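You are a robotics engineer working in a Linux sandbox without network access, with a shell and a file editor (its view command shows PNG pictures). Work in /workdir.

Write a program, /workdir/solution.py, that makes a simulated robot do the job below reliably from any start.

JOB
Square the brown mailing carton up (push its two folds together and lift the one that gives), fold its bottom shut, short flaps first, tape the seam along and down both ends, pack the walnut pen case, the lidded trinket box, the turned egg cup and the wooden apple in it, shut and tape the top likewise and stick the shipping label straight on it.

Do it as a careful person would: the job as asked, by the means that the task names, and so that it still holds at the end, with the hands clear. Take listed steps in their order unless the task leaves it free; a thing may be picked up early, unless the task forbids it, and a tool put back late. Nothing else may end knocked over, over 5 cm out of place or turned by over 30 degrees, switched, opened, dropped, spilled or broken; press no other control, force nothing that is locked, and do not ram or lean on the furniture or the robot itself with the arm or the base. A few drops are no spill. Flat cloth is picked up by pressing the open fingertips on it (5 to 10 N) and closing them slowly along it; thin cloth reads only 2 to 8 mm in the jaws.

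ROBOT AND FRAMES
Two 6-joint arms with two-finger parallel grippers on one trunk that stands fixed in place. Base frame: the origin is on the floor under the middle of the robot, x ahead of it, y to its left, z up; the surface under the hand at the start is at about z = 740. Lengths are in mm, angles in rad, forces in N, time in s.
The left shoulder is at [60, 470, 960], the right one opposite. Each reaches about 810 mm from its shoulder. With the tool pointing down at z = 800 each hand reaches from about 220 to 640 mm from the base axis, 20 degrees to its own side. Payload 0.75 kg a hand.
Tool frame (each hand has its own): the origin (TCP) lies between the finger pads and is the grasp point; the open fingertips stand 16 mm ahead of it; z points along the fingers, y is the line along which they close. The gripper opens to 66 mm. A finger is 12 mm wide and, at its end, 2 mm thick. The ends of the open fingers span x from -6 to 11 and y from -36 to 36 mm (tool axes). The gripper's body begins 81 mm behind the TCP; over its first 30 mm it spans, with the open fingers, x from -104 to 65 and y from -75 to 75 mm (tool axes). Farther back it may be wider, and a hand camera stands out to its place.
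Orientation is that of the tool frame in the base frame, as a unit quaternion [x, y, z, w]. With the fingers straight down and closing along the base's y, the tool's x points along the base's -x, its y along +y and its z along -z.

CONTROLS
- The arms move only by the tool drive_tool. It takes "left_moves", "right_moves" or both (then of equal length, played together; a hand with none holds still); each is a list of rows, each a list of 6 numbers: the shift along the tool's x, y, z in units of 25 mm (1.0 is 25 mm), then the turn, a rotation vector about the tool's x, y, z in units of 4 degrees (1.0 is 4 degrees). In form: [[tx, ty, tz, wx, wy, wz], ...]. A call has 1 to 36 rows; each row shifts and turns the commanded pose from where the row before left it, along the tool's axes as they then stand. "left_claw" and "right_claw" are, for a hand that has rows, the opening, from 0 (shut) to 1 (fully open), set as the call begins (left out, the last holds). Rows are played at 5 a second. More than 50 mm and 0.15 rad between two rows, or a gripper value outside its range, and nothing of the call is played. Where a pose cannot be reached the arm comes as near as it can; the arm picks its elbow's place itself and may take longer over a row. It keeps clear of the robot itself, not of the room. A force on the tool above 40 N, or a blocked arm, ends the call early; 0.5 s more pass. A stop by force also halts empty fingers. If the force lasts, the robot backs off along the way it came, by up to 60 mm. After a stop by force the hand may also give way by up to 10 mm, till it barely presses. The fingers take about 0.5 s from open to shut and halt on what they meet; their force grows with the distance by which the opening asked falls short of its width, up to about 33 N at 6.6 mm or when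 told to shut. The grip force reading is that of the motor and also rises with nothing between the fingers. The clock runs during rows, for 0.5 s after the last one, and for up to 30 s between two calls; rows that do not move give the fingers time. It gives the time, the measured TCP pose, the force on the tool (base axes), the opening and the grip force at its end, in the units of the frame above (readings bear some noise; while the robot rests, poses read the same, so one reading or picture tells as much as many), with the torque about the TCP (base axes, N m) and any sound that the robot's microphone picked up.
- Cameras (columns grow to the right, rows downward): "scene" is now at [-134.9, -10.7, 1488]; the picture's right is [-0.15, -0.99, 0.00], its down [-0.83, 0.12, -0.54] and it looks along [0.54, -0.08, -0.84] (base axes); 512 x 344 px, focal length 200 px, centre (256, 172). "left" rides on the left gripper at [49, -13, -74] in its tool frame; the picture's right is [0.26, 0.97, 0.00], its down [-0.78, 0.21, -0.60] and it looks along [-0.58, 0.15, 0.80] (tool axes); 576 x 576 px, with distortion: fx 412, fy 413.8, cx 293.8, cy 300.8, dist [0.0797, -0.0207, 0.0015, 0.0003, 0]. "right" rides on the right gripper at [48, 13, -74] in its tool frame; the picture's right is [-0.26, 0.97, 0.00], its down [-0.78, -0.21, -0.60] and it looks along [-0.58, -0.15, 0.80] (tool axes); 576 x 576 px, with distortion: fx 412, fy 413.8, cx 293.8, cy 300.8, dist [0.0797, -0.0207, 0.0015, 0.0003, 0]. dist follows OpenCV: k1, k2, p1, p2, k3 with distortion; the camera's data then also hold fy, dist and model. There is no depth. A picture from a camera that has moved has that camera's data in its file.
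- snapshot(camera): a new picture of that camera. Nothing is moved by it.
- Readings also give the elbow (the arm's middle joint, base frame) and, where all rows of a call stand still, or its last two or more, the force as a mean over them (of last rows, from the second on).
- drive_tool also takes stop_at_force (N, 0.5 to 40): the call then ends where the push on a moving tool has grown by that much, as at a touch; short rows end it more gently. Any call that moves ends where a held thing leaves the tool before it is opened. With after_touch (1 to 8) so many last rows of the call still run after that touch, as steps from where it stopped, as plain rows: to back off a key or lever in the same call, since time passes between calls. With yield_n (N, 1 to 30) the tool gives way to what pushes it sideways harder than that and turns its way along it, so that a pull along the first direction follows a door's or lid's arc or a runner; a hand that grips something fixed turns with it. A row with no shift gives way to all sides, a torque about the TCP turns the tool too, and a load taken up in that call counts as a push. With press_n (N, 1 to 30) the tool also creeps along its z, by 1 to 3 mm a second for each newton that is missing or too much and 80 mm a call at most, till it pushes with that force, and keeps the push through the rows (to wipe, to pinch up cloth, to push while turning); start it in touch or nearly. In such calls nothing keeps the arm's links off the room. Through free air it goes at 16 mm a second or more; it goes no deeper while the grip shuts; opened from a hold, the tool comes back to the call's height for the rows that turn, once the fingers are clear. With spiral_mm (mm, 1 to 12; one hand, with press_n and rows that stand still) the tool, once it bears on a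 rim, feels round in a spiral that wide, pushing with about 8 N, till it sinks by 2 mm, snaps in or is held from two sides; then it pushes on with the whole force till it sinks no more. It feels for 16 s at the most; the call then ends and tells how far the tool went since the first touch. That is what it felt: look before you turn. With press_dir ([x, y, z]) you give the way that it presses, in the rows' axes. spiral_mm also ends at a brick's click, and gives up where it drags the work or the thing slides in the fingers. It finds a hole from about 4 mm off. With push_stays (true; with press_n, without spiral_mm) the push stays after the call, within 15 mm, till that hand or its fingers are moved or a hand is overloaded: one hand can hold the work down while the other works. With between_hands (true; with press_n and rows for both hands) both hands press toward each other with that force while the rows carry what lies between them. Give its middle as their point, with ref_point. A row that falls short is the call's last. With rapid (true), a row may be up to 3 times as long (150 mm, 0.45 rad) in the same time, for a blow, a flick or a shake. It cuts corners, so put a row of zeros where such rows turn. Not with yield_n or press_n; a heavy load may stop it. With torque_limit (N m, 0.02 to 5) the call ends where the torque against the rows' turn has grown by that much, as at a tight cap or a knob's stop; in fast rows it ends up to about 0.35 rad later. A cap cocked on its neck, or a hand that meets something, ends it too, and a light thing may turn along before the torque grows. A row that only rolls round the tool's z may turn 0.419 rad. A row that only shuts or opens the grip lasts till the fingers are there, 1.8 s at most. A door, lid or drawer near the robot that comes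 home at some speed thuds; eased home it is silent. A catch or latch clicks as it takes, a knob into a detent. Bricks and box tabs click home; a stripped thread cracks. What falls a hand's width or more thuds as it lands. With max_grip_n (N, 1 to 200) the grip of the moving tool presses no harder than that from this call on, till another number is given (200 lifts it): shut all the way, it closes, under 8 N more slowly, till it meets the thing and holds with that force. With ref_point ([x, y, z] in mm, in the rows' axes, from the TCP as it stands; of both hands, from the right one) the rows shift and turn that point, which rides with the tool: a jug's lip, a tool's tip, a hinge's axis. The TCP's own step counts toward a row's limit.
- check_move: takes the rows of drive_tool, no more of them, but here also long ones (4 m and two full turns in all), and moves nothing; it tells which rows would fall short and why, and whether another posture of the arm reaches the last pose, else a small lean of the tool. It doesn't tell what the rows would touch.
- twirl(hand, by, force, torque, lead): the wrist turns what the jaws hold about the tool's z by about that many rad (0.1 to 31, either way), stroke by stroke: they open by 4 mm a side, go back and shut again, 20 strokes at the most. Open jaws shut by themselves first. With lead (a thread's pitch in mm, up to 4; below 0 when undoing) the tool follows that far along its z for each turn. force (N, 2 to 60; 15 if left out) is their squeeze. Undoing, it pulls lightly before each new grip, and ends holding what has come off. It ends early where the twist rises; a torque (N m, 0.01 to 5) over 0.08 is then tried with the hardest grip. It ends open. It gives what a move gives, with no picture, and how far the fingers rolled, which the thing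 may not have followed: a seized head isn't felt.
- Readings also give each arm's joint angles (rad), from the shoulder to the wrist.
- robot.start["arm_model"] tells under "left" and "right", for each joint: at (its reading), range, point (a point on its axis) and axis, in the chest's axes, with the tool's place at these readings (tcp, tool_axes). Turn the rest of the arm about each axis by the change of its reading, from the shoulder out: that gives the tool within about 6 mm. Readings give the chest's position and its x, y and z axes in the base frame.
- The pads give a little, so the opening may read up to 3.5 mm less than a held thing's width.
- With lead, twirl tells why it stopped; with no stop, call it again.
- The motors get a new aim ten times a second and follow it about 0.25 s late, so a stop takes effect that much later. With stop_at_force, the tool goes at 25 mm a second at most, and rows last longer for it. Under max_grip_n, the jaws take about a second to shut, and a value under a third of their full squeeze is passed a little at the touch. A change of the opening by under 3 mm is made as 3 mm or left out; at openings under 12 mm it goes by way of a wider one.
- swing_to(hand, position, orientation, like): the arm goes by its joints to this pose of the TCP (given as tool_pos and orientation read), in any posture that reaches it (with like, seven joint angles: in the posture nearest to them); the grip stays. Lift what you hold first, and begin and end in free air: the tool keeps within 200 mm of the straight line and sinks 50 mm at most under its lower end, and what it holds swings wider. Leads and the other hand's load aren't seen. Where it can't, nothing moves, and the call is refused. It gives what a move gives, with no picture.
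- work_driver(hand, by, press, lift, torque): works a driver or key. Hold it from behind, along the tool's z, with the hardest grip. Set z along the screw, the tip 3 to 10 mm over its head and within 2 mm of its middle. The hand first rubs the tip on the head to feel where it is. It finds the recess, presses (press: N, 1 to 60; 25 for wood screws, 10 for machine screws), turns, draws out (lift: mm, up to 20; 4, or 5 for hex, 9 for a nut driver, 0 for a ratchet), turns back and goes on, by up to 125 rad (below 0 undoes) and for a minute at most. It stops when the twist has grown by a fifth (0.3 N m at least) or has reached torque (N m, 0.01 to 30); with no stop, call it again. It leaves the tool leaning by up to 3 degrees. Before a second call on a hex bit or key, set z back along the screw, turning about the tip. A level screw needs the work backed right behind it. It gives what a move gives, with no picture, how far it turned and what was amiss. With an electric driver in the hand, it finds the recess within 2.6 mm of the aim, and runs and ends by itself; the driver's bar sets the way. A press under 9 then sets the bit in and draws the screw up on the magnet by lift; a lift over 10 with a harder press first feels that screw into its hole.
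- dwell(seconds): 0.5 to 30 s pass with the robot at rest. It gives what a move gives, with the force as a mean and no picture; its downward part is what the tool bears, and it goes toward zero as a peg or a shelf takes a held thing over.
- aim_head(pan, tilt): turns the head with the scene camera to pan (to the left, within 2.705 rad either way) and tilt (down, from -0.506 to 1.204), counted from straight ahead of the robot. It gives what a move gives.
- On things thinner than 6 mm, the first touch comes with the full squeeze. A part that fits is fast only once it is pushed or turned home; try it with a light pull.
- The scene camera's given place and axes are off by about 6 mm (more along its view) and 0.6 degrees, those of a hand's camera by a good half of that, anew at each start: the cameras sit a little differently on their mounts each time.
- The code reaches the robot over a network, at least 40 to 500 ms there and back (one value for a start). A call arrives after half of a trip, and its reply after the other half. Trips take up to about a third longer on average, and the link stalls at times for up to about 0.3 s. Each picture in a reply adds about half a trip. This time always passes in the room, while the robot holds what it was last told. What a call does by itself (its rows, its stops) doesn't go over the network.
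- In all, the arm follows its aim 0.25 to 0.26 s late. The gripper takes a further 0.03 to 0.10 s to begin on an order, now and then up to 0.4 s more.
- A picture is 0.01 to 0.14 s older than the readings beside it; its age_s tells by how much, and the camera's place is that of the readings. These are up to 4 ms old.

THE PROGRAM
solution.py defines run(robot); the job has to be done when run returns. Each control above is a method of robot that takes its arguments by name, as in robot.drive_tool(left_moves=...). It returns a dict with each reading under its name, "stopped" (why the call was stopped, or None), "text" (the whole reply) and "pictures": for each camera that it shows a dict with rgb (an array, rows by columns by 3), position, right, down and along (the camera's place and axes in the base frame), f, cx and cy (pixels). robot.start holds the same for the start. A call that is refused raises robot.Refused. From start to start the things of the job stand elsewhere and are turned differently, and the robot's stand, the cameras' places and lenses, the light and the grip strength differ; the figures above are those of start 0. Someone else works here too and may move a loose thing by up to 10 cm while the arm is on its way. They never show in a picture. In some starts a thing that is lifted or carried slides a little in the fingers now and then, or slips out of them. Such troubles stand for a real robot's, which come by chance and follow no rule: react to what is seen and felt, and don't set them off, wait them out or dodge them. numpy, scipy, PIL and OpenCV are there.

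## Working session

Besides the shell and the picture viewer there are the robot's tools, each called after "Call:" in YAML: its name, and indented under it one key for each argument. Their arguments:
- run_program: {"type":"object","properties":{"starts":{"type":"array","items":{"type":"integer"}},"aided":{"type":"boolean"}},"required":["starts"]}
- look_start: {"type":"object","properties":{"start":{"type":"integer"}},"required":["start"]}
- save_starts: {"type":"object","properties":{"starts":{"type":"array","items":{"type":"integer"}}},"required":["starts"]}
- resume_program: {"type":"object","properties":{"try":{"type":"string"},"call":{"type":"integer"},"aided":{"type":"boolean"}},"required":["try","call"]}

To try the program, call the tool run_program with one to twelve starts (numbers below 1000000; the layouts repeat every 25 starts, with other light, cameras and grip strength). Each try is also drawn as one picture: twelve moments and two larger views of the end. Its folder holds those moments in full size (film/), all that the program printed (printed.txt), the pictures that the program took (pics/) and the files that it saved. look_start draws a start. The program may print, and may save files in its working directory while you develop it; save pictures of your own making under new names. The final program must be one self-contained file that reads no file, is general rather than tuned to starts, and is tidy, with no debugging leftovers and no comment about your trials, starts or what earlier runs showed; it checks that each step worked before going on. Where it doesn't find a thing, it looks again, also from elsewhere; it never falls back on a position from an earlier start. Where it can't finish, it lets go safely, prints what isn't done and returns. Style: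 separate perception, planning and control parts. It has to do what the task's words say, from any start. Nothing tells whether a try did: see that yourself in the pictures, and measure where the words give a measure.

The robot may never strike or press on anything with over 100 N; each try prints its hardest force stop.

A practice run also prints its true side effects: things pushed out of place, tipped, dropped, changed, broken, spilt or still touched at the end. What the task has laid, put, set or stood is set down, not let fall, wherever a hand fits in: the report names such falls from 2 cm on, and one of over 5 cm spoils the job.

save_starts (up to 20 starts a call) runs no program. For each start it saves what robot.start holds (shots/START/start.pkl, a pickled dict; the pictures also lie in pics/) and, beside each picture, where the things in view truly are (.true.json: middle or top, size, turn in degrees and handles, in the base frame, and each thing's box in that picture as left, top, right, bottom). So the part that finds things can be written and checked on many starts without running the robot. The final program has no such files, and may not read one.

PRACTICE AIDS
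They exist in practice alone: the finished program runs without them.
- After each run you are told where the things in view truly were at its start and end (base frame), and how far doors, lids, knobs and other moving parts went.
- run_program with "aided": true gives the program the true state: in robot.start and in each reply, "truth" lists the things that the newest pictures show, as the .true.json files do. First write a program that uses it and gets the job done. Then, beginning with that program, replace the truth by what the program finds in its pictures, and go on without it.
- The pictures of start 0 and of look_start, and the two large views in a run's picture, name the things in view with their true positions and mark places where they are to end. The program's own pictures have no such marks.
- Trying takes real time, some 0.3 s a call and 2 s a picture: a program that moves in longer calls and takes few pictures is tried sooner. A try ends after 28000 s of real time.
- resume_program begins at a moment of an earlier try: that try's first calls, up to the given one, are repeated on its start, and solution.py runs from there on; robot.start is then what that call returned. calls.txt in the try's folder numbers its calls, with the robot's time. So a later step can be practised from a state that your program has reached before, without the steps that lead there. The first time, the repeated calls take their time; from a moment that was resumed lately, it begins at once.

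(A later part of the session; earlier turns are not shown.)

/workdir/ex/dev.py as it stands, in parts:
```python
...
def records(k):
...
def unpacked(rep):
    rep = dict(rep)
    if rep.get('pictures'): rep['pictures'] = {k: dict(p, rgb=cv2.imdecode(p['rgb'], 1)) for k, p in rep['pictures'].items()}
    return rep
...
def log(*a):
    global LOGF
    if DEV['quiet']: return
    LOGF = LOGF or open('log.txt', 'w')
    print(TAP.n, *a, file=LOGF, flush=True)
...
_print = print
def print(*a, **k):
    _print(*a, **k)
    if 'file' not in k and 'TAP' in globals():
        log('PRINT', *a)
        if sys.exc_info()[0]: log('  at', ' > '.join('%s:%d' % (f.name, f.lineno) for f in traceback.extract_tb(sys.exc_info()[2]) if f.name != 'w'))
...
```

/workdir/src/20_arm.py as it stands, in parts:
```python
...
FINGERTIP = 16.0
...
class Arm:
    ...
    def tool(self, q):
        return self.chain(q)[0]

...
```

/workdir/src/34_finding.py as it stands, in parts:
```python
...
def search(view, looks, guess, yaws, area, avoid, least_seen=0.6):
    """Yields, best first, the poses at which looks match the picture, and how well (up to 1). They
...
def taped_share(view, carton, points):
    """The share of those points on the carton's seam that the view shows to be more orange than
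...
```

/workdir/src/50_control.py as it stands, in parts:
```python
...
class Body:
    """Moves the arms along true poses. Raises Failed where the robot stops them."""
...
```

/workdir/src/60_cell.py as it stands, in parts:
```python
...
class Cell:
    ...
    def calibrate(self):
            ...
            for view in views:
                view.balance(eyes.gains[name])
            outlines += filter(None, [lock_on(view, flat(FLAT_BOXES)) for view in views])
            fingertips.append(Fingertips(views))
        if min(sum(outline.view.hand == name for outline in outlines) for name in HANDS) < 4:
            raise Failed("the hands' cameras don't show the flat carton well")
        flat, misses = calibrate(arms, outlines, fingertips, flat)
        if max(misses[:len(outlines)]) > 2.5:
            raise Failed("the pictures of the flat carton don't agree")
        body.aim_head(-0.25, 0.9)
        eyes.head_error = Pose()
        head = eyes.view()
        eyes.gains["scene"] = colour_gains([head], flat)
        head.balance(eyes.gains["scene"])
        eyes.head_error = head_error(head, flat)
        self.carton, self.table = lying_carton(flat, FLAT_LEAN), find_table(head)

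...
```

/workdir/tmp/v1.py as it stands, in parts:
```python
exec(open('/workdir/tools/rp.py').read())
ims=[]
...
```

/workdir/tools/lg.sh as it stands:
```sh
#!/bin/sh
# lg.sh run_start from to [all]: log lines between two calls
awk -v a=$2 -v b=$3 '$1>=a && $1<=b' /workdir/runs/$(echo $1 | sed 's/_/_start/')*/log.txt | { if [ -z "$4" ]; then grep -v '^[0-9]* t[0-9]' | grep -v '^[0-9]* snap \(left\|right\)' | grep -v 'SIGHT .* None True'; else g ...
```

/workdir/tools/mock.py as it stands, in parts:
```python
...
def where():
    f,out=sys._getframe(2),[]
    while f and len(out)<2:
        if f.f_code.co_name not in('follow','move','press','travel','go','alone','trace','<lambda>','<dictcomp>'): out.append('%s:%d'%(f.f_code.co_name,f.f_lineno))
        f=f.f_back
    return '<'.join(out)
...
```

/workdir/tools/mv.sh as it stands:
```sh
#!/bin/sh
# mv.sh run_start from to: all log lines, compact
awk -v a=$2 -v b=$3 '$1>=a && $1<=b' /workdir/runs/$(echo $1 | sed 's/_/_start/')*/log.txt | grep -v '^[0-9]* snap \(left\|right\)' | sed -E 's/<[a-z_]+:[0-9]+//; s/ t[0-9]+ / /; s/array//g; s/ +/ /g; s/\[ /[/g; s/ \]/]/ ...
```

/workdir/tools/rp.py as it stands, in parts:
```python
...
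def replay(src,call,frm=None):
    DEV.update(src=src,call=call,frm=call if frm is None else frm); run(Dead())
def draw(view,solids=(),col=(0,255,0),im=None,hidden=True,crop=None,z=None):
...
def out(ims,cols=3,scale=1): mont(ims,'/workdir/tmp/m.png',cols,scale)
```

```bash
cd /workdir && cat > tools/snaps.py <<'E'
"""snaps.py scale cols run:call ... -> tmp/m.png"""
import sys
A=sys.argv[1:]
exec(open('/workdir/tools/rp.py').read())
ims=[];C={}
for a in A[2:]:
    r,n=a.split(':'); R=C.setdefault(r,None) or records(r); C[r]=R
    name,a,rep=R[int(n)]
    im=unpacked(rep)['pictures'][a['camera']]['rgb'][...,::-1]
    if a['camera']=='scene': im=cv2.resize(im[40:232,160:352],(576,576))
    im=np.ascontiguousarray((255*(im/255.)**.8).astype(np.uint8)); cv2.putText(im,r+':'+n,(4,24),0,.8,(255,255,255),2); ims.append(im)
out(ims,int(A[1]),float(A[0]))
E
python3 tools/snaps.py 0.7 3 71_0:469 71_0:473 71_8:460 71_8:464 71_10:847 71_8:897
```

```text
(no output)
```

View /workdir/tmp/m.png

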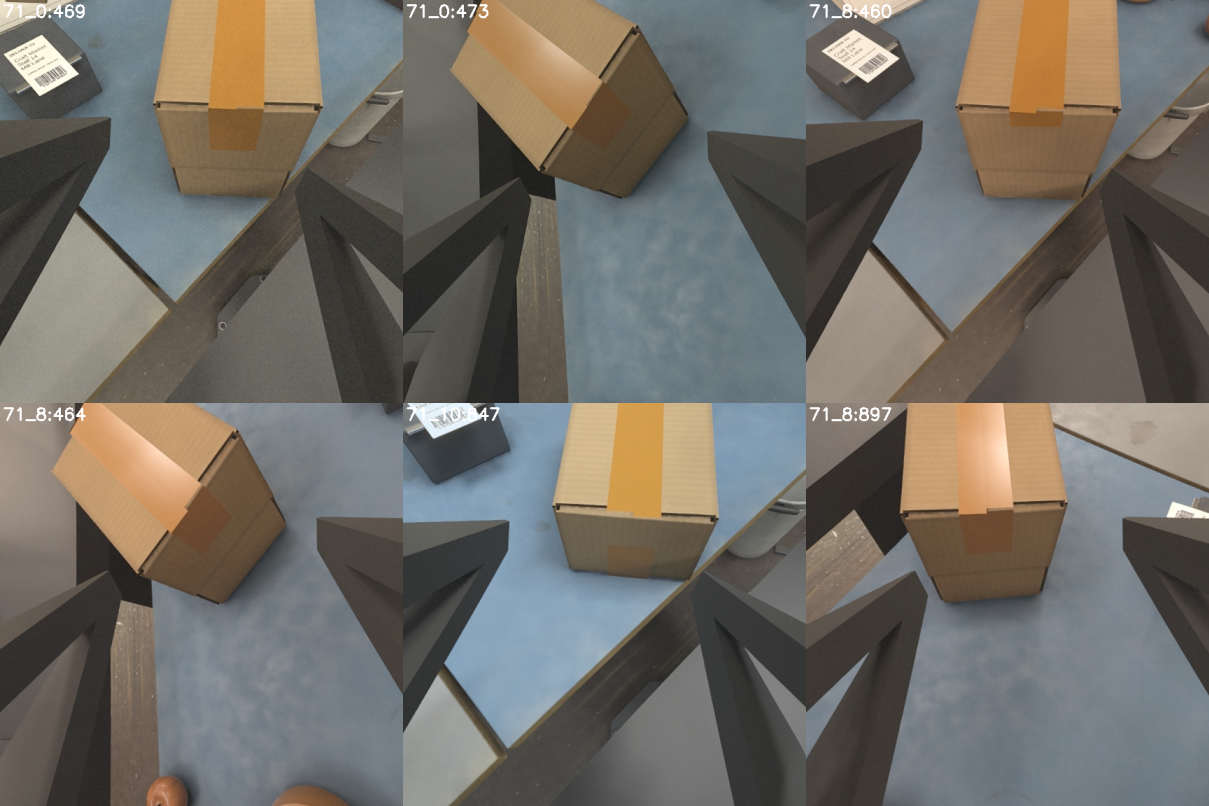

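```bash
cd /workdir && f(){ W=130 tools/mv.sh $1 $2 $3 | grep -v "settle\|SIGHT\|snap scene" | sed 's/TEXT heard: //; s/roll:[0-9]*| r//; s/ gap/ g/' ; }; f 071_8 417 436; echo; f 071_10 768 824; echo; f 071_4 800 841
```

```text
417  [415 -139 921] lag [-0 -0 4] F [-2 -2 2] push [4 4 -8] g 21
418  [411 -133 920] lag [-5 4 5] F [0 -4 2] push [4 3 -8] g 21
419 rip
419  [386 -105 920] lag [-0 1 6] F [0 -4 2] push [3 4 -8] g 21
420 rip
420  [365 -82 919] lag [-0 2 6] F [0 -4 2] push [3 4 -8] g 21
421 rip
421  [346 -56 919] lag [-1 1 6] F [1 -3 1] push [3 5 -8] g 21
422 rip
422  [327 -30 919] lag [-2 0 7] F [0 -4 2] push [3 5 -8] g 21
423 rip
423  [307 -7 918] lag [-3 1 7] F [1 -4 2] push [2 5 -8] g 21
424 rip
424  [297 4 918] lag [0 -2 8] F [1 -4 1] push [2 5 -6] g 21
425  [288 15 919] lag [2 -3 1] F [0 -5 -3] push [1 4 2] g 21
426  [286 20 914] lag [-1 -1 0] F [1 -6 -4] push [0 3 3] g 21
427  [286 21 905] lag [-2 -2 -1] F [1 -5 -3] push [0 2 3] g 21
428 rip
428  [292 15 914] lag [-6 3 -16] F [-4 8 0] push [3 -4 3] g 21
429  [288 14 908] lag [-3 3 -20] F [-4 8 5] push [2 -5 -0] g 22
430  [282 17 886] lag [2 0 -9] F [-5 9 5] push [3 -4 -5] g 23
431  [280 20 873] lag [4 -2 -5] F [-6 9 5] push [4 -3 -8] g 25
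432  [279 19 864] lag [5 -1 -6] F [-8 7 7] push [6 -2 -9] g 26
433  [268 30 872] lag [16 -12 -14] F [-9 12 7] push [6 0 -11] g 26
434  [271 35 881] lag [13 -17 -23] F [-10 14 12] push [10 3 -12] g 25
435 snap
435  [307 13 856] lag [-21 4 1] F [-2 6 0] push [11 4 -12] g 24
436 down_near_wall:2694| r [253 52 864] lag [0 4 7] F [0 -4 -4] g 23

768 take_gun:2203| r [407 -516 768] lag [1 0 0] F [1 0 2] g 50
771 claw:1903| r [407 -516 769] lag [0 -0 -0] F [2 0 -1] g 21
772 take_gun:2207| r [449 -550 905] lag [-1 0 2] F [2 -1 -7] g 21
772 WAY tape the seam room 11 cost 17 right
773 begin:1977| r [675 -486 1083] lag [0 -0 3] F [0 -1 -2] g 21
775 begin:1977| r [514 -274 958] lag [2 -0 2] F [0 0 -2] g 21
777 TRACK __init__:2613 [365 -100 792] yaw -49 lean 90 [90 90 90 90] err [0 -0 0] spread 2 yaw 0 0s
779 HELD (([1, 0 , 2]), ([0 , -3, -0])) 0s
779 WAY tape the seam room 14 cost 17 right
780 up_far_wall:2643| l [324 -48 861] lag [0 3 0] F [2 -6 11] push [-0 -0 -16] g 34
781  [450 -199 796] lag [-0 0 -0] F [-1 0 -2] push [-0 0 0] g 21
782  [447 -195 793] lag [-0 -0 0] F [-2 0 -2] push [-0 0 0] g 21
783  [446 -194 793] lag [-0 -0 -1] F [1 0 -4] push [-0 -0 0] g 21
784 rip, snap, rip
784  [439 -189 791] lag [4 -2 0] F [7 -5 -5] push [-5 4 0] g 21
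785  [439 -188 791] lag [4 -2 0] F [6 -5 -6] push [-4 5 0] g 21
786 snap, rip
786  [438 -189 795] lag [4 -2 3] F [5 -3 -10] push [-3 4 0] g 21
787  [439 -188 804] lag [3 -3 3] F [5 -3 -9] push [-2 5 0] g 21
788 rip
788  [440 -187 817] lag [2 -4 -0] F [6 -2 -9] push [-2 5 1] g 21
789  [439 -187 827] lag [3 -4 -3] F [5 -3 -7] push [-2 4 1] g 21
790  [440 -186 833] lag [3 -5 -1] F [5 -2 -7] push [-1 4 0] g 21
791  [438 -187 840] lag [4 -4 -0] F [6 -2 -6] push [-1 4 0] g 21
792 shift:2630| r [427 -170 857] lag [11 -16 -8] F [3 1 -6] push [-1 3 2] g 21
793 shift:2630| r [415 -161 855] lag [6 -5 0] F [3 1 -4] push [-0 2 -4] g 21
794 snap, rip
794  [416 -163 854] lag [4 -1 1] F [3 1 -1] push [1 1 -8] g 21
795  [417 -165 855] lag [2 0 1] F [3 2 -2] push [2 2 -8] g 21
796 shift:2630| r [417 -165 855] lag [2 0 1] F [3 2 -1] push [2 2 -8] g 21
797 along_seam:2667| l [322 -46 892] lag [2 1 0] F [1 -2 -2] g 34
797 WAY hold the carton room 45 cost 0 left
798 begin:1977| l [376 -12 881] lag [-0 0 1] F [-4 6 0] g 40
799 along_seam:2670| l [377 -11 858] lag [-0 0 -0] F [2 -1 6] g 40
800 along_seam:2671| l [377 -11 858] lag [-1 0 -0] F [-4 3 20] push [-0 -0 -18] g 40
801  [419 -164 855] lag [1 -0 0] F [-1 -2 0] push [3 3 -8] g 21
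802  [419 -163 856] lag [0 -1 -0] F [-1 -2 2] push [4 3 -8] g 21
803  [413 -155 856] lag [-2 2 -0] F [0 -3 1] push [4 2 -8] g 21
804 rip
804  [390 -129 856] lag [-0 0 0] F [0 -2 2] push [3 3 -8] g 21
805 rip
805  [371 -105 855] lag [-2 0 0] F [0 -3 1] push [3 3 -8] g 21
806 rip
806  [349 -82 856] lag [-1 1 0] F [0 -2 2] push [2 2 -8] g 21
807 rip
807  [327 -56 855] lag [-0 0 0] F [0 -3 2] push [2 2 -8] g 21
808 rip
808  [309 -33 855] lag [-2 1 1] F [1 -3 2] push [2 3 -8] g 21
809  [301 -23 855] lag [-1 -1 1] F [0 -4 1] push [1 2 -6] g 21
810  [290 -12 851] lag [1 -2 -0] F [0 5 -4] push [0 1 0] g 21
811  [285 -6 842] lag [0 -2 2] F [0 -4 -2] push [0 0 0] g 21
812  [284 -8 834] lag [0 -0 0] F [1 -4 -3] push [-0 -0 1] g 21
813  [293 -14 830] lag [-7 4 -2] F [-2 4 -3] push [3 -4 1] g 22
814  [293 -16 818] lag [-6 7 -0] F [-2 4 -2] push [2 -4 0] g 22
815  [293 -17 809] lag [-6 7 -0] F [-2 3 -2] push [2 -4 0] g 22
816  [293 -17 797] lag [-6 8 0] F [-2 0 -1] push [2 -4 0] g 22
817  [293 -17 788] lag [-6 7 -0] F [-2 -1 -2] push [2 -4 0] g 22
818  [293 -17 786] lag [-7 7 2] F [-2 5 -7] push [2 -3 0] g 22
819 snap
819  [293 -17 787] lag [-7 8 0] F [-2 5 -8] push [1 -3 1] g 22
820 down_near_wall:2694| r [256 25 798] lag [-3 3 3] F [0 1 -7] g 22
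821 lay:2705| r [218 73 1039] lag [-2 0 4] F [0 1 -7] g 22
822 lay:2706| l [377 -12 858] lag [-1 0 -0] F [-3 4 4] g 40
823 lay:2707| l [416 23 930] lag [-1 -1 1] F [-6 5 -1] g 40
824 park:1996| l [330 325 1190] lag [1 0 -2] F [3 0 2] g 40

801 HELD (([-1, 0 , 4]), ([0, -5, 0])) 1s
801 WAY tape the seam room 17 cost 17 right
802 up_far_wall:2643| l [332 -44 862] lag [-0 2 -0] F [2 -1 12] push [-0 -0 -16] g 33
803  [467 -193 794] lag [-1 1 1] F [-3 -1 -2] push [-0 -0 -0] g 21
804  [463 -188 791] lag [-0 -0 2] F [-3 0 -2] push [-0 -0 -0] g 21
805  [462 -187 792] lag [-0 0 -0] F [1 -1 -3] push [-0 -0 0] g 21
806 rip, snap, rip
806  [457 -183 792] lag [2 -0 -0] F [7 -5 -8] push [-5 4 0] g 21
807  [457 -183 792] lag [2 -0 -0] F [6 -4 -6] push [-5 4 0] g 21
808 snap, rip
808  [457 -183 793] lag [2 -0 4] F [5 -5 -8] push [-3 4 -0] g 21
809  [456 -183 802] lag [2 -0 4] F [6 -4 -8] push [-3 4 1] g 21
810 rip
810  [457 -182 817] lag [1 -2 0] F [6 -4 -9] push [-3 4 2] g 21
811  [458 -180 828] lag [0 -3 -4] F [6 -3 -8] push [-2 3 2] g 21
812 rip
812  [457 -181 832] lag [2 -2 -0] F [7 -2 -7] push [-3 3 1] g 21
813  [457 -181 839] lag [1 -2 0] F [7 -2 -7] push [-3 3 0] g 21
814 rip
814 shift:2630| r [448 -168 857] lag [6 -10 -9] F [4 0 -6] push [-2 2 2] g 21
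815 shift:2630| r [438 -159 858] lag [16 -19 -8] F [1 1 -6] push [-2 3 2] g 21
816 shift:2630| r [427 -151 857] lag [9 -8 -1] F [2 1 -2] push [-1 1 -4] g 21
817 rip
817  [430 -154 856] lag [4 -3 0] F [4 2 0] push [0 0 -8] g 21
818  [434 -158 856] lag [0 0 -0] F [3 2 -1] push [1 0 -8] g 21
819 shift:2630| r [434 -158 856] lag [0 0 0] F [3 1 1] push [0 0 -8] g 21
820 along_seam:2667| l [330 -40 890] lag [1 -1 1] F [1 -1 -3] g 34
820 WAY hold the carton room 49 cost 0 left
821 begin:1977| l [382 -6 880] lag [0 -1 2] F [-5 4 0] g 40
823 along_seam:2670| l [383 -5 859] lag [-0 -1 -1] F [-4 5 6] g 39
824 along_seam:2671| l [383 -5 858] lag [-0 -1 -0] F [-5 6 21] push [-0 -0 -18] g 39
825  [431 -157 857] lag [3 -0 -0] F [1 0 1] push [1 1 -8] g 21
826  [436 -159 857] lag [-1 0 -0] F [-2 -3 4] push [2 2 -8] g 21
827  [427 -148 857] lag [-2 1 -0] F [-2 -3 2] push [2 2 -8] g 21
828 rip
828  [404 -124 856] lag [-2 0 -0] F [0 -3 4] push [1 1 -8] g 21
829 rip
829  [381 -101 856] lag [-1 0 -0] F [0 -4 3] push [0 1 -8] g 21
830 rip
830  [359 -78 856] lag [-1 -0 -0] F [0 -3 4] push [0 1 -8] g 21
831 rip
831  [336 -55 856] lag [-0 0 -0] F [0 -4 3] push [-0 1 -8] g 21
832 rip
832  [314 -32 856] lag [-0 0 -0] F [0 -4 4] push [0 1 -8] g 21
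833  [307 -24 856] lag [0 0 0] F [1 -4 2] push [-0 1 -6] g 21
834  [299 -13 855] lag [-0 -2 -3] F [0 4 -2] push [0 1 -0] g 21
835  [288 -4 837] lag [4 -4 7] F [0 -3 -2] push [-0 0 -1] g 21
836  [289 -7 832] lag [0 1 2] F [1 -3 -3] push [-0 -0 0] g 21
837 rip
837  [294 -9 831] lag [-4 2 -2] F [-3 4 -2] push [3 -4 1] g 21
838 rip
838  [294 -10 818] lag [-4 3 -0] F [-3 3 -3] push [3 -4 0] g 21
839 rip
839  [294 -10 808] lag [-4 3 0] F [-2 2 -2] push [3 -4 0] g 21
840  [294 -10 799] lag [-4 3 -1] F [-3 3 -2] push [3 -4 0] g 21
841 snap, rip
841  [293 -12 787] lag [-3 6 0] F [-2 0 -2] push [3 -4 0] g 22
841 PRINT Trouble with the step 'tape the top': the tape has torn.
841 at attempt:2849 > <lambda>:2783 > tape:2833 > lay:2703 > down_near_wall:2691
841 PRINT failed at call 841
```

```bash
cd /workdir && cat > tools/tp.py <<'E'
"""tp.py run_start.. : one line per taping run: sounds by stage"""
import sys,re,glob
for r in sys.argv[1:]:
    L=open('/workdir/runs/%s/log.txt'%r.replace('_','_start')).read().split('\n'); out=None; snd=''; last=None
    for l in L:
        n=l.split(' ')[0]
        if 'WAY tape the seam' in l and out is None: out=''; cost=l.split('cost ')[-1].split()[0]; n0=n
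        if out is None: continue
        if 'heard' in l: snd=l.split('heard: ')[1].replace('rip','r').replace('snap','S').replace(', ','')
        m=re.search(r' (roll|shift):\d+<(\w+):',l)
        if m:
            if m[2]!=last: out+=' %s@%s '%(m[2].split('_')[-2][:4] if '_' in m[2] else m[2],n); last=m[2]
            out+=(snd if len(snd)==1 else '(%s)'%snd) if snd else '.'; snd=''
        if 'lay_gun' in l or 'PRINT Tr' in l:
            print(r,'c'+cost,out,l.split(':')[-1][:40] if 'PRINT' in l else ''); out=None; last=None
E
python3 tools/tp.py 071_0 071_4 071_8 071_10; W=130 tools/mv.sh 071_8 388 417 | grep -v "settle\|SIGHT\|snap scene" | sed 's/TEXT heard: //; s/roll:[0-9]*| r//; s/ gap/ g/' | sed -n '1,4p;14,32p'
```

```text
071_0 c6  far@402 ...r...rr.. far@413 r.r.. alon@423 ...rrrrrr near@432 ...rrr....S 
071_0 c6  far@539 ...r...rr.. far@550 r..r.. alon@561 ...rrrrrr near@570 ...rrr....S  the left arm can't pass [ 413.   37. 10
071_0 c6  far@665 ...r...rr.. far@676 ...r.. alon@687 ...rrrrrr near@696 ...rrr....S  the left arm can't pass [ 412.   36. 10
071_0 c6  far@793 ...r...r.r. far@804 r.r.. alon@815 ...rrrrr. near@824 ...rrr....S  the left arm can't pass [ 412.   36. 10
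071_4 c6  far@334 ...r..r.r.. far@345 r..r... alon@356 ...rrrrrr near@365 ...rr.r...S 
071_4 c17  far@803 ...(rSr).(Sr).r.r. far@814 r..r.. alon@825 ...rrrrr. near@834 ...rrr.(Sr)  the tape has torn.
071_4 c17  far@925 ...(rSr).(Sr).rr.. far@936 r.r.. alon@945 ...rrrrr. near@954 ...rr.r(Sr)  the tape has torn.
071_4 c17  far@1104 ...(rSr).(Sr)r.... far@1115 ..(Sr).. alon@1124 ...rrrrr. near@1133 ...rr(Sr).r  the tape has torn.
071_8 c6  far@379 .....r.r... far@390 .r..r................. alon@416 ...rrrrrr near@425 ...r......S 
071_8 c6  far@532 ......rr... far@543 ...r.. alon@556 r..rrrrr. near@565 ...r......S 
071_8 c6  far@668 ......r.rr. far@679 ..r.................................................... alon@742 .....(Sr)  the tape has torn.
071_8 c6  far@827 .....r.r... far@838 ...(Sr).. alon@849 r..rrrrrr near@858 ...r......S 
071_10 c6  far@328 ...r...r... far@339 .r.r.. alon@351 .r.rrrrrr near@360 ...r.r...S 
071_10 c17  far@781 ...(rSr).(Sr).r... far@792 ..(Sr).. alon@801 ...rrrrr. near@810 .........S 
071_10 c17   there is no room or reach to tape the s
071_10 c17   the held thing left the tool; the comma
388  [433 -160 901] lag [4 -7 0] F [6 -1 -7] push [0 6 1] g 22
389  [431 -160 909] lag [5 -7 0] F [5 -2 -6] push [0 6 1] g 22
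390 shift:2630| r [430 -157 917] lag [3 -5 0] F [4 -2 -4] push [0 5 2] g 22
391 rip
399  [412 -139 920] lag [2 -1 5] F [-1 0 -3] push [4 4 -8] g 22
400  [415 -140 920] lag [0 0 5] F [1 0 -3] push [5 4 -8] g 22
401 shift:2630| r [415 -141 920] lag [-0 1 5] F [0 0 -5] push [5 4 -8] g 22
402 shift:2630| r [412 -137 934] lag [21 -25 -8] F [-4 -1 -4] push [1 8 2] g 21
403 shift:2630| r [405 -131 922] lag [6 -5 3] F [4 0 -3] push [3 5 -4] g 21
404  [410 -139 921] lag [4 -1 4] F [0 1 -2] push [5 5 -8] g 22
405  [416 -140 921] lag [-1 -0 4] F [0 -1 -4] push [6 5 -8] g 22
406 shift:2630| r [417 -141 921] lag [-1 0 4] F [1 1 -3] push [6 5 -8] g 22
407 shift:2630| r [412 -134 939] lag [21 -28 -12] F [-3 0 -4] push [3 10 2] g 21
408 shift:2630| r [406 -128 922] lag [5 -7 3] F [3 2 -4] push [5 7 -4] g 21
409  [413 -136 921] lag [1 -4 4] F [1 0 -2] push [6 5 -8] g 22
410  [415 -139 921] lag [-0 -1 4] F [0 0 -2] push [5 4 -8] g 22
411 shift:2630| r [415 -139 921] lag [-0 -0 4] F [0 0 -3] push [5 4 -8] g 22
412 along_seam:2667| l [319 -21 962] lag [-1 0 -0] F [1 -1 -2] g 33
412 WAY hold the carton room 45 cost 0 left
413 begin:1977| l [376 12 953] lag [-1 1 -0] F [-5 5 -2] g 39
414 along_seam:2670| l [375 13 927] lag [-0 0 -0] F [1 -1 1] g 39
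415 along_seam:2671| l [375 12 926] lag [-0 0 0] F [1 0 18] push [-0 -0 -18] g 39
416  [416 -139 922] lag [-0 -1 3] F [-1 -3 2] push [5 4 -8] g 21
```

View /workdir/runs/071_start10/film.png

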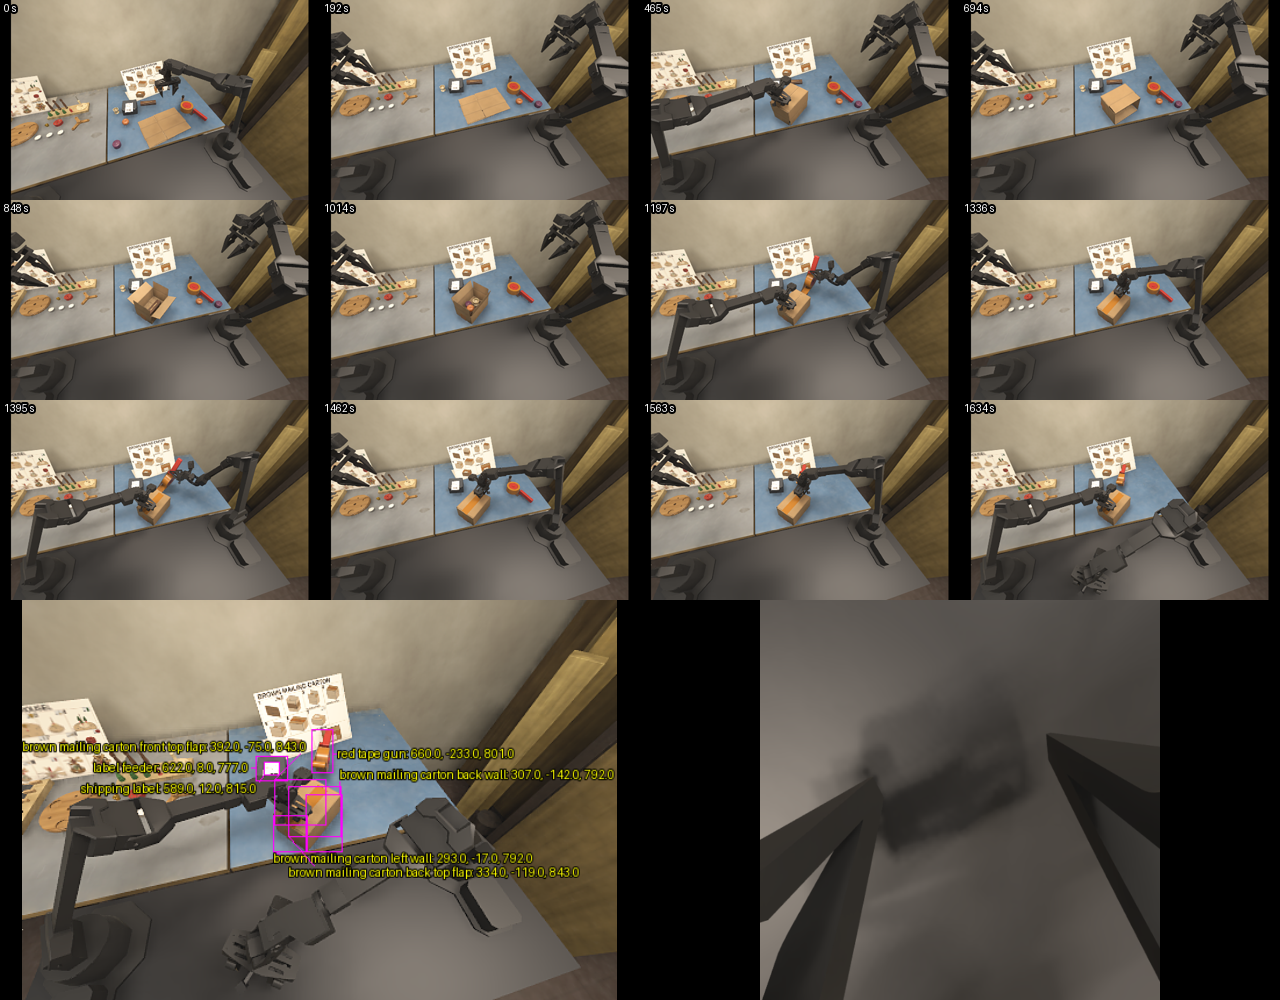

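```bash
cd /workdir && f(){ W=150 tools/mv.sh $1 $2 $3 | grep -v "settle\|SIGHT\|snap scene" | sed 's/TEXT heard: //; s/roll:[0-9]*| r//; s/ gap/ g/' ; }; f 071_10 895 910; echo; f 071_10 970 985; echo; f 071_4 1026 1040; grep -h "HELD" runs/071_*/log.txt runs/067_*/log.txt| sed 's/array//g; s/  */ /g' | awk '{$2=""; print}' | tr '\n' ';' | sed 's/[()]//g; s/\[ /[/g; s/ \]/]/g; s/[0-9.]*s;/;/g' | cut -c1-3500
```

```text
896 take_gun:2203| r [416 -514 768] lag [0 -0 0] F [0 0 2] g 49
897 claw:1903| r [416 -514 768] lag [0 -0 1] F [1 -1 6] g 21
898 take_gun:2207| r [458 -550 905] lag [-1 0 2] F [1 -1 -6] g 21
898 WAY tape the seam room 11 cost 17 right
899 begin:1977| r [675 -477 1030] lag [-0 -0 4] F [0 0 -2] g 21
901 begin:1977| r [514 -272 958] lag [1 -1 2] F [0 0 -3] g 21
902 TRACK __init__:2613 [364 -99 792] yaw -48 lean 90 [90 90 90 90] err [-0 -0 0] spread 3 yaw 1 0s
904 HELD (([-4, 0 , 11]), ([0 , -17, 0])) 1s
904 WAY tape the seam there is no room or reach to tape the seam
904 PRINT Trouble with the step 'tape the top': there is no room or reach to tape the seam.
904 at attempt:2849 > <lambda>:2783 > tape:2833 > __init__:2619 > taping:1500 > way:1339
904 PRINT failed at call 904
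905 release:2234| r [513 -271 957] lag [2 -1 3] F [1 0 -3] g 21
905 WAY take the tape gun room 26 cost 0 right
906 lay_gun:2215| r [639 -524 1176] lag [-0 1 6] F [2 0 -7] g 21
908 lay_gun:2215| r [451 -550 907] lag [-0 0 1] F [-1 0 -2] g 21

970 take_gun:2203| r [412 -514 768] lag [1 0 0] F [1 0 0] g 49
974 claw:1903| r [413 -513 769] lag [0 -0 -0] F [4 0 0] g 21
975 take_gun:2207| r [454 -548 905] lag [-0 -0 2] F [2 -2 -8] g 21
975 WAY tape the seam room 11 cost 17 right
976 begin:1977| r [672 -477 1029] lag [0 -0 4] F [0 -1 -2] g 21
978 STOP stopped in row 8 (right hand): the held thing left the tool; the commanded pose is now the measured one
978 begin:1977| r [593 -339 972] lag [0 0 0] F [0 0 -1] g 0
978 PRINT Trouble with the step 'tape the top': a move was stopped (stopped in row 8 (right hand): the held thing left the tool; the commanded pose is
978 at attempt:2849 > <lambda>:2783 > tape:2833 > __init__:2612 > begin:1977 > go:1972 > travel:1830 > follow:1815
978 PRINT failed at call 978
979 release:2234| r [594 -341 979] lag [-0 1 -7] F [1 0 -2] g 0
980 claw:1903| r [594 -341 979] lag [-1 1 -7] F [1 -1 -2] g 0
981 release:2243| r [538 -363 1011] lag [0 0 -8] F [3 1 -2] g 0
982 park:1996| r [563 -464 1014] lag [0 0 -9] F [0 0 -2] g 0
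984 park:1996| r [312 -470 1185] lag [0 -0 -1] F [1 0 -2] g 0
985 claw:1903| r [311 -469 1186] lag [1 -0 -2] F [0 0 -2] g 65

1026 begin:1977| r [406 -549 878] lag [0 -0 0] F [0 -1 2] g 49
1027 WAY take the tape gun room 29 cost 0 right
1028 begin:1977| r [404 -548 875] lag [1 -1 3] F [4 -1 0] g 49
1030 take_gun:2201| r [406 -550 805] lag [-1 0 -1] F [1 0 1] g 49
1032 take_gun:2203| r [406 -549 768] lag [-0 -0 0] F [1 0 2] g 49
1033 claw:1903| r [405 -549 767] lag [0 -0 1] F [1 -2 7] g 21
1034 STOP stopped in row 7 (right hand): the held thing left the tool; the commanded pose is now the measured one
1034 take_gun:2207| r [422 -558 816] lag [0 0 0] F [0 0 0] g 0
1034 PRINT Trouble with the step 'tape the top': a move was stopped (stopped in row 7 (right hand): the held thing left the tool; the commanded pose i
1034 at attempt:2849 > <lambda>:2783 > tape:2832 > take_gun:2207 > move:1851 > follow:1815
1034 PRINT failed at call 1034
1035 release:2234| r [424 -558 820] lag [-1 0 -4] F [1 0 -2] g 0
1036 claw:1903| r [424 -559 821] lag [-1 1 -4] F [0 -1 -2] g 0
1037 release:2243| r [437 -575 905] lag [-2 1 -7] F [0 0 -2] g 0
1039 park:1996| r [307 -468 1188] lag [5 -2 -5] F [2 0 -1] g 0
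1040 claw:1903| r [307 -468 1189] lag [5 -2 -6] F [0 0 -1] g 66
400  [0. , 0. , 0.9], [-0. , -0.3, 0.] ;456  [-0.9, 0. , 0.4], [-0. , -0.9, 0.] ;537  [-1.8, 0. , 2.5], [-0. , -0.7, 0.] ;592  [-0.9, 0. , -2.3], [0. , 0.3, -0.] ;663  [-0.7, 0. , 2.7], [0. , -1.4, -0.] ;719  None ;791  [-0.9, 0. , 2.7], [-0. , -1.3, -0.] ;326  [1.9, 0. , 2.9], [0. , -1.7, 0.] ;383  [2.8, 0. , 1.4], [0. , -4.2, 0.] ;779  [1.3, 0. , 2.2], [0. , -3.1, -0.] ;835  [4.6, 0. , -0.5], [0. , -0.9, -0.] ;904  [-4.2, 0. , 11.4], [0. , -17.5, 0.] ;912  [2.3, 0. , -0.2], [-0. , 0.7, -0.] ;332  [0.5, 0. , 1.6], [0. , -0.3, -0.] ;390  [-2. , 0. , 1.5], [0. , -2.7, -0.] ;801  [-1.2, 0. , 4.6], [0., -5., 0.] ;850  [2.6, 0. , -2.9], [-0. , 2.5, -0.] ;923  [0.6, 0. , 1.2], [-0. , -0.8, -0.] ;971  [-4.3, 0. , 0.7], [-0. , -1.3, -0.] ;1102  [2.2, 0. , 1.4], [-0. , -2.1, 0.] ;377  [1.4, 0. , 2.4], [0. , -4.2, -0.] ;448  [-6.8, 0. , 1.5], [0. , -1.7, 0.] ;530  [1. , 0. , 3.3], [0. , -2.2, -0.] ;588  [-0.4, 0. , 3.1], [0. , -3.4, -0.] ;666  [4.2, 0. , 4.1], [0. , -5.9, -0.] ;755  [-6.4, 0. , 0.3], [0. , -0.6, -0.] ;825  [1.1, 0. , 2.9], [0. , -2.2, -0.] ;881  [-1.2, 0. , 1.9], [0. , -2.5, -0.] ;385  [-0.5, 0. , 1.5], [-0. , -1.2, 0.] ;441  [-0.4, 0. , -0.8], [-0. , -1.5, 0.] ;878  [0.7, 0. , -2.5], [0. , -1.9, 0.] ;340  [1.7, 0. , 1.9], [-0. , -2.3, 0.] ;390  [4.2, 0. , -2.2], [-0. , -0.1, 0.] ;441  [-1.7, 0. , 2.9], [-0. , -1.5, -0.] ;493  [2.7, 0. , -0.6], [-0., -4., -0.] ;547  [1.8, 0. , 2.], [-0. , -2.3, -0.] ;600  [3.6, 0. , -2.], [-0. , -0.2, -0.] ;390  [0.6, 0. , 0.8], [-0. , -0.5, -0.] ;447  [2.2, 0. , -1.], [-0. , -1.2, -0.] ;377  [1.8, 0. , 2.8], [0. , 0.9, -0.] ;431  [3.8, 0. , -4.7], [-0. , -0.7, 0.] ;863  [5.8, 0. , -2.], [-0., 0., 0.] ;909  [5.1, 0. , -2.], [0. , 0.5, -0.] ;955  [4.9, 0. , -1.4], [0.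 , 0.7, 0.] ;367  [-0.7, 0. , 3.4], [0. , -6.3, -0.] ;423  [0.8, 0. , 3.5], [0. , -4.8, -0.] ;478  [0.6, 0. , 3.3], [-0. , -1.6, -0.] ;531  [-2.2, 0. , 2.2], [-0. , -3.7, -0.] ;585  [0.2, 0. , 2.4], [-0. , -6.3, -0.] ;639  [-0.9, 0. , 1.9], [-0. , -2.6, -0.] ;692  [-1.3, 0. , 3.7], [0. , -6.1, -0.] ;747  [-0.4, 0. , 3.6], [0., -5., -0.] ;
```

```bash
cd /workdir && cat > tmp/g1.py <<'E'
import sys
A=sys.argv[1:]
exec(open('/workdir/tools/rp.py').read())
_f=Body.follow
def follow(b,paths,*a,**k):
    h=b.right
    if h in paths and h.held and h.held[0]=='tape gun' and int(A[2])<=TAP.n<=int(A[1]):
        out=[]
        for q in paths[h][::2]:
            T=h.arm.tool(q); g=T.R.T@(-Z); r=h.held[1]([25,0,29])-FINGERTIP*Z
            out.append('%d/%d/%d'%(10*g[0],10*g[1],10*g[2]))
        _print(TAP.n+1,where(),len(paths[h]),'q5 %.1f'%q[4],' '.join(out))
    return _f(b,paths,*a,**k)
Body.follow=follow
replay(A[0],int(A[1]),int(A[2]))
E
export OLD=071; python3 tmp/g1.py 71_10 776 770 | cut -c1-260; python3 tmp/g1.py 71_10 902 896 | cut -c1-260;  python3 tmp/g1.py 71_10 979 973 | cut -c1-260; python3 tmp/g1.py 71_0 397 390 | cut -c1-260;  python3 tmp/g1.py 71_4 1035 1030 | cut -c1-260; W=200 tools/lg.sh 071_4 1020 1034 SIGHT
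```

```text
772 take_gun:2207<tape:2832 23 q5 2.0 0/0/9 1/1/9 1/2/9 1/3/9 2/4/8 2/5/8 2/6/7 2/6/6 2/7/5 3/8/5 3/8/5 3/8/5
773 begin:1977<__init__:2612 31 q5 0.2 2/8/5 0/8/5 -1/8/5 -2/7/5 -3/7/5 -5/6/5 -6/4/5 -8/2/5 -8/0/4 -8/-1/5 -7/-3/4 -6/-5/4 -5/-7/4 -3/-8/4 -1/-8/4 0/-9/3
775 begin:1977<__init__:2612 12 q5 -1.1 4/-8/2 6/-7/1 7/-6/1 8/-5/0 8/-4/0 9/-3/0
776 settle:1898<begin:1978 1 q5 -1.1 9/-3/0
ended at call 776
Trouble with the step 'tape the top': the tape isn't on all of the seam.
failed at call 848
ended at call 848
Trouble with the step 'tape the top': the tape isn't on all of the seam.
failed at call 848
ended at call 848
392 take_gun:2207<tape:2832 24 q5 2.1 0/0/9 1/1/9 1/2/9 1/3/9 2/4/8 2/5/8 2/5/7 2/6/6 2/7/6 3/7/5 3/8/5 3/8/5
393 begin:1977<__init__:2612 27 q5 0.2 2/8/5 1/8/5 0/8/5 -1/8/5 -2/8/4 -3/7/4 -5/6/5 -6/5/4 -8/3/4 -8/2/4 -9/0/4 -8/-2/4 -7/-4/4 -7/-5/4
395 begin:1977<__init__:2612 15 q5 -0.9 0/-9/2 2/-9/2 3/-9/1 5/-8/1 6/-7/0 8/-5/0 9/-4/0 9/-3/0
396 settle:1898<begin:1978 1 q5 -0.9 9/-3/0
397 settle:1898<begin:1978 1 q5 -0.9 9/-3/0
ended at call 397
Trouble with the step 'tape the top': the tape has torn.
failed at call 841
ended at call 841
1024 SIGHT tape gun None True [ 447.3 -524.7] 10 err [0.4 0.9] -0.4 age 0 0.0s
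1027 SIGHT tape gun right True [ 445.5 -524.7] 11 err [-1.4 0.8] 0.4 age 0 0.0s
```

```bash
cd /workdir && sed -i 's/DEV.update(src=src,call=call,/DEV.update(tries=9,src=src,call=call,/' tools/rp.py; export OLD=071; python3 tmp/g1.py 71_10 979 896 | grep -v "settle\|Trouble\|failed" | cut -c1-260;  python3 tmp/g1.py 71_4 1035 1030 | cut -c1-260|tail -3; python3 - <<'E'
exec(open('/workdir/tools/rp.py').read())
R=records('71_10')
for n in (773,774,775,899,900,901,976,977,978):
    k,a,r=R[n]; _print(n,k,r['time'],r['right_finger_gap'],r['right_finger_force'],r['right_joint angles'],r['right_ft_torque'],r['right_force'])
_print(R[978][2]['text'])
E
```

```text
898 take_gun:2207<tape:2832 23 q5 2.1 0/0/9 1/1/9 1/2/9 1/3/9 2/4/8 2/5/8 2/6/7 2/6/6 2/7/5 3/8/5 3/8/5 3/8/5
899 begin:1977<__init__:2612 29 q5 0.2 2/8/5 0/8/5 -1/8/5 -3/7/5 -5/6/5 -6/5/5 -7/3/5 -8/1/5 -8/0/5 -8/-2/4 -7/-4/5 -5/-5/5 -4/-7/5 -2/-8/5 0/-8/4
901 begin:1977<__init__:2612 12 q5 -1.1 4/-8/3 5/-7/2 7/-6/1 8/-5/1 8/-4/0 9/-3/0
905 release:2234<attempt:2849 3 q5 -1.1 9/-3/0 9/-3/0
906 lay_gun:2215<release:2245 16 q5 -0.2 9/-3/0 8/-4/0 8/-5/0 6/-7/0 5/-8/0 3/-9/0 1/-9/0 0/-9/0
908 lay_gun:2215<release:2245 34 q5 1.7 -7/-6/0 -8/-5/0 -9/-3/-1 -9/-2/-1 -9/-1/-2 -9/-1/-3 -9/0/-2 -9/1/0 -9/2/0 -8/4/1 -7/5/2 -5/7/3 -4/8/3 -2/8/3 -1/8/4 0/8/5 1/8/5
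913 lay_gun:2219<release:2245 20 q5 0.7 1/8/5 1/8/5 1/7/5 0/7/6 0/6/7 0/5/8 0/4/8 0/3/9 -1/2/9 -1/1/9
914 lay_gun:2221<release:2245 5 q5 0.3 -1/0/9 -2/0/9 -2/0/9
915 lay_gun:2223<release:2245 3 q5 0.3 -2/0/9 -2/0/9
916 claw:1903<let_go:2143 4 q5 0.3 -2/0/9 -2/0/9
975 take_gun:2207<tape:2832 23 q5 2.0 0/0/9 1/1/9 1/2/9 1/3/9 2/4/8 2/5/8 2/6/7 2/6/6 2/7/5 3/8/5 3/8/5 3/8/5
976 begin:1977<__init__:2612 30 q5 0.2 2/8/5 0/8/5 -1/8/5 -2/7/5 -4/7/5 -5/6/4 -6/5/4 -7/3/5 -8/1/5 -8/-1/5 -8/-3/4 -6/-4/5 -5/-6/5 -3/-7/5 -1/-8/4
978 begin:1977<__init__:2612 12 q5 -1.1 4/-8/3 5/-7/2 7/-6/1 8/-5/1 8/-4/0 9/-3/0
979 release:2234<attempt:2849 3 q5 -0.8 8/-5/1 8/-5/1
ended at call 979
failed at call 1034
1035 release:2234<attempt:2849 3 q5 1.2 1/2/9 1/2/9
ended at call 1035
773 drive_tool 1191.1 21.8 31.2 [-0.033, 0.286, 0.0, 1.511, 0.283, 0.18, 1.225] [-0.28, 0.03, 0.01] [-0.1, -0.7, -2.2]
774 swing_to 1192.3 21.8 30.4 [0.045, 0.318, 0.0, 1.744, 0.04, -0.208, 1.018] [-0.15, 0.02, 0.02] [0.7, -0.3, -3.4]
775 drive_tool 1195.3 21.8 30.8 [0.227, 0.361, 0.0, 2.264, -0.562, -1.141, 0.623] [-0.05, 0.07, -0.07] [0.0, 0.2, -2.3]
899 drive_tool 1390.8 21.8 30.9 [-0.019, 0.342, 0.0, 1.553, 0.307, 0.175, 1.325] [-0.23, 0.14, 0.07] [-0.4, 0.0, -2.4]
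900 swing_to 1392.0 21.8 30.9 [0.056, 0.356, 0.0, 1.775, 0.037, -0.211, 1.1] [-0.24, 0.07, -0.01] [0.9, 0.3, -3.0]
901 drive_tool 1395.0 21.8 30.9 [0.23, 0.363, 0.0, 2.262, -0.565, -1.138, 0.63] [-0.11, 0.11, -0.07] [-0.5, 0.2, -3.1]
976 drive_tool 1517.6 21.8 31.1 [-0.021, 0.335, 0.0, 1.564, 0.319, 0.173, 1.318] [-0.28, 0.04, 0.0] [-0.5, -0.7, -2.5]
977 swing_to 1518.8 21.8 31.1 [0.054, 0.351, 0.0, 1.78, 0.045, -0.211, 1.096] [-0.22, -0.01, -0.02] [0.2, 0.4, -2.1]
978 drive_tool 1521.4 0.0 22.8 [0.164, 0.354, 0.0, 2.082, -0.353, -0.815, 0.817] [0.07, -0.06, 0.0] [0.0, -0.3, -0.6]
time: 1521.4
left_tool_pos: [318.2, -35.9, 860.4]
left_orientation: [0.448, 0.887, -0.044, 0.101]
left_force: [-1.0, 3.2, 4.2]
left_ft_torque: [-0.02, -0.01, 0.0]
left_finger_gap: 34.0
left_finger_force: 0.2
left_joint angles: [1.117, 0.709, 0.0, 1.178, -0.059, 1.04, 0.204]
left_elbow: [164.8, 254.0, 1149.1]
right_tool_pos: [591.3, -331.4, 975.7]
right_orientation: [0.063, 0.732, 0.328, 0.594]
right_force: [0.0, -0.3, -0.6]
right_ft_torque: [0.07, -0.06, 0.0]
right_finger_gap: 0.0
right_finger_force: 22.8
right_joint angles: [0.164, 0.354, 0.0, 2.082, -0.353, -0.815, 0.817]
right_elbow: [218.1, -444.0, 1221.0]
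right joints allow a turn about the tool's z of: [2.269, -3.84]
chest position: [-0.0, -0.0, 960.0]
chest axes: [[1.0, 0.0, 0.0001], [0.0, 1.0, -0.0001], [-0.0001, 0.0001, 1.0]]
head pan, tilt: [-0.25, 0.902]
heard: thud
stopped in row 8 (right hand): the held thing left the tool; the commanded pose is now the measured one
```

```bash
cd /workdir
grep -n "aim.backed\|aim.shifted" src/6*.py src/70*.py | cut -c1-170; sed -n 1,94p src/40_paths.py; grep -n "warmth" -B2 -A3 src/30_camera.py
```

```text
src/62_handling.py:118:        away = (hand.aim.backed(back).shifted(up * Z) for back, up in ((60, 25), (60, 0), (0, 60), (25, 10)))
src/64_carton.py:90:    body.move({left: [left.aim.shifted(10 * Z - 8 * place.R[:, 0]), left.aim.backed(170)]})
src/64_carton.py:173:    body.move({hand: hand.aim.backed(60) for hand in ways})
src/64_carton.py:191:    body.move({left: [left.aim.backed(25), left.aim.backed(100)]}, pushes={left: 0 * Z})
src/64_carton.py:202:    body.move({right: right.aim.shifted(110 * Z)}, pushes={right: 0 * Z})
src/64_carton.py:252:    body.move({right: [right.aim.shifted(22 * Z + 4 * outward), right.aim.shifted(70 * Z + 50 * outward)]}, 60,
src/66_taping.py:70:        body.move({left: left.aim.shifted(30 * Z)}, 40, pushes={left: 0 * Z})
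src/66_taping.py:110:        body.move({left: left.aim.backed(90)})
src/66_taping.py:155:            body.move({hand: hand.aim.shifted(goal.R @ [-25, 0, 2])}, 15)
src/66_taping.py:156:            body.move({hand: hand.aim.backed(70)})
src/66_taping.py:159:    body.move({presser: presser.aim.backed(80)})
# ======================================================================================
# Planning: paths
# ======================================================================================

ROW_TIME = 0.2


def straight_paths(ways, speed, least=1, spin=None):
    """Joint paths, one step a row, for {key: (arm, joints now, poses from the present one on)}.
    All ways have equally many poses and pass them together."""
    paths = {key: [q] for key, (_, q, _) in ways.items()}
    legs = len(next(iter(ways.values()))[2]) - 1
    step, spin = speed * ROW_TIME, spin or min(speed / 1000, 0.12)
    lengths = [max(max(np.array(way[k].apart(way[k + 1])) / [step, spin]) for _, _, way in ways.values())
               for k in range(legs)]
    lengths = np.maximum(lengths, least / legs)
    marks = np.r_[0, np.cumsum(lengths) + 1e-6 * np.arange(1, legs + 1)]
    for mark in np.linspace(0, marks[-1], int(np.ceil(marks[-1])) + 1)[1:]:
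        k = min(np.searchsorted(marks, mark) - 1, legs - 1)
        for key, (arm, _, way) in ways.items():
            pose = way[k].toward(way[k + 1], (mark - marks[k]) / (marks[k + 1] - marks[k]))
            q = arm.joints(pose, paths[key][-1])
            if q is None or arm.spare(q) < -0.04 or np.max(np.abs(q - paths[key][-1])) > 0.9:
                raise Failed(f"the {arm.name} arm can't pass {np.round(pose.p)}")
            paths[key].append(q)
    return {key: path[1:] for key, path in paths.items()}


def joint_path(arm, corners, speed=170.0):
    """A path through sets of joint angles, one step a row, easing in and out."""
    fine = np.concatenate([np.linspace(a, b, 24, endpoint=False) for a, b in zip(corners, corners[1:])]
                          + [corners[-1:]])
    poses = [arm.tool(q) for q in fine]
    steps = [max(*(np.array(a.apart(b)) / [speed * ROW_TIME, min(speed / 1400, 0.125)]), change / 0.14)
             for a, b, change in zip(poses, poses[1:], np.abs(np.diff(fine, axis=0)).max(axis=1))]
    marks = np.r_[0, np.cumsum(np.add(steps, 1e-6))]
    count = int(np.ceil(marks[-1])) + 2
    pace = np.cumsum(np.minimum(1, np.minimum(np.arange(count) + 1, count - np.arange(count)) / 2.5))
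    return list(np.column_stack([np.interp(pace / pace[-1] * marks[-1], marks, joint)
                                 for joint in fine.T]))


def looking(arm, eye, target, up, above):
    """The tool pose that puts the hand's camera at eye, with target that angle above the
    picture's middle, where the fingers hide less."""
    pose = Pose(eye, axes(target - eye, np.cross(target - eye, up))) @ arm.mount.inverse()
    return pose.turned(-above * pose.R[:, 1], eye)


def faces(way, points):
    """Whether the hand's camera has a good part of the points in view at the start of a way."""
    local = (way[0] @ way.arm.mount).inverse()(points)
    return np.mean(np.abs(local[:, :2]).max(axis=1) < 0.66 * local[:, 2]) > 0.2


def calibration_postures(arm, middle, count=8):
    """Postures that show the flat carton from many sides and tell most about the arm's errors."""
    rng, probe = np.random.default_rng(0), Arm(arm.name)
    marks = middle + np.array([[x, y, 0] for x in (-110, 110) for y in (-150, 150)])
    options = []
    for _ in range(6000):
        eye = middle + rng.uniform([-250, -400, 230], [150, 400, 450])
        up = rz(rng.uniform(0, 2 * np.pi))[:, 0]
        pose = looking(arm, eye, middle, up, -8 * DEG)
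        q = arm.joints(pose)
        if (arm.spare(q) > 0.12 and q[2] < 2.45 and q[4] > 0.35 and abs(q[3]) < 1.5 and abs(q[5]) < 2.4
                and 930 < pose.p[2] and 250 < pose.p[0] < 600 and pose.R[2, 2] < -0.2
                and 340 < np.linalg.norm(eye - middle) < 540):
            def seen(errors):
                probe.errors = errors
                local = camera_pose(probe, q).inverse()(marks)
                return (local[:, :2] / local[:, 2:]).ravel() * 412

            J = np.column_stack([seen(0.01 * e) - seen(0 * e) for e in np.diag(ERROR_SPREAD)]) * 100
            options.append((q, J.T @ J))
            if len(options) == 80:
                break
    chosen, information = [], np.eye(12)
    while options and len(chosen) < count:
        best = int(np.argmax([np.linalg.slogdet(information + gain)[1] for _, gain in options]))
        q, gain = options.pop(best)
        chosen.append(q)
        information += gain
    return chosen


def in_turn(start, postures):
    """The postures in an order that keeps the moves between them short."""
    left, ordered = list(postures), [start]
    while left:
        ordered.append(left.pop(int(np.argmin([np.abs(q - ordered[-1]).max() for q in left]))))
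    return ordered[1:]


24-        red, green, blue = cv2.split(self.smooth)
25-        total = red + green + blue + 20
26:        self.warmth, self.greenness = (red - blue) / total, (green - (red + blue) / 2) / total
27-        self.brightness = total / 395
28-
29-    def likeness(self, colour):
30-        """An image that is positive where the picture has that colour."""
31:        warm, green, bright = self.warmth, self.greenness, self.brightness
32-        return {"card": lambda: (warm - 0.075) / 0.1,
33-                "table": lambda: -(warm + 0.02) / 0.04,
34-                "red": lambda: np.minimum((-green - 0.07) / 0.08, (warm - 0.14) / 0.1),
```

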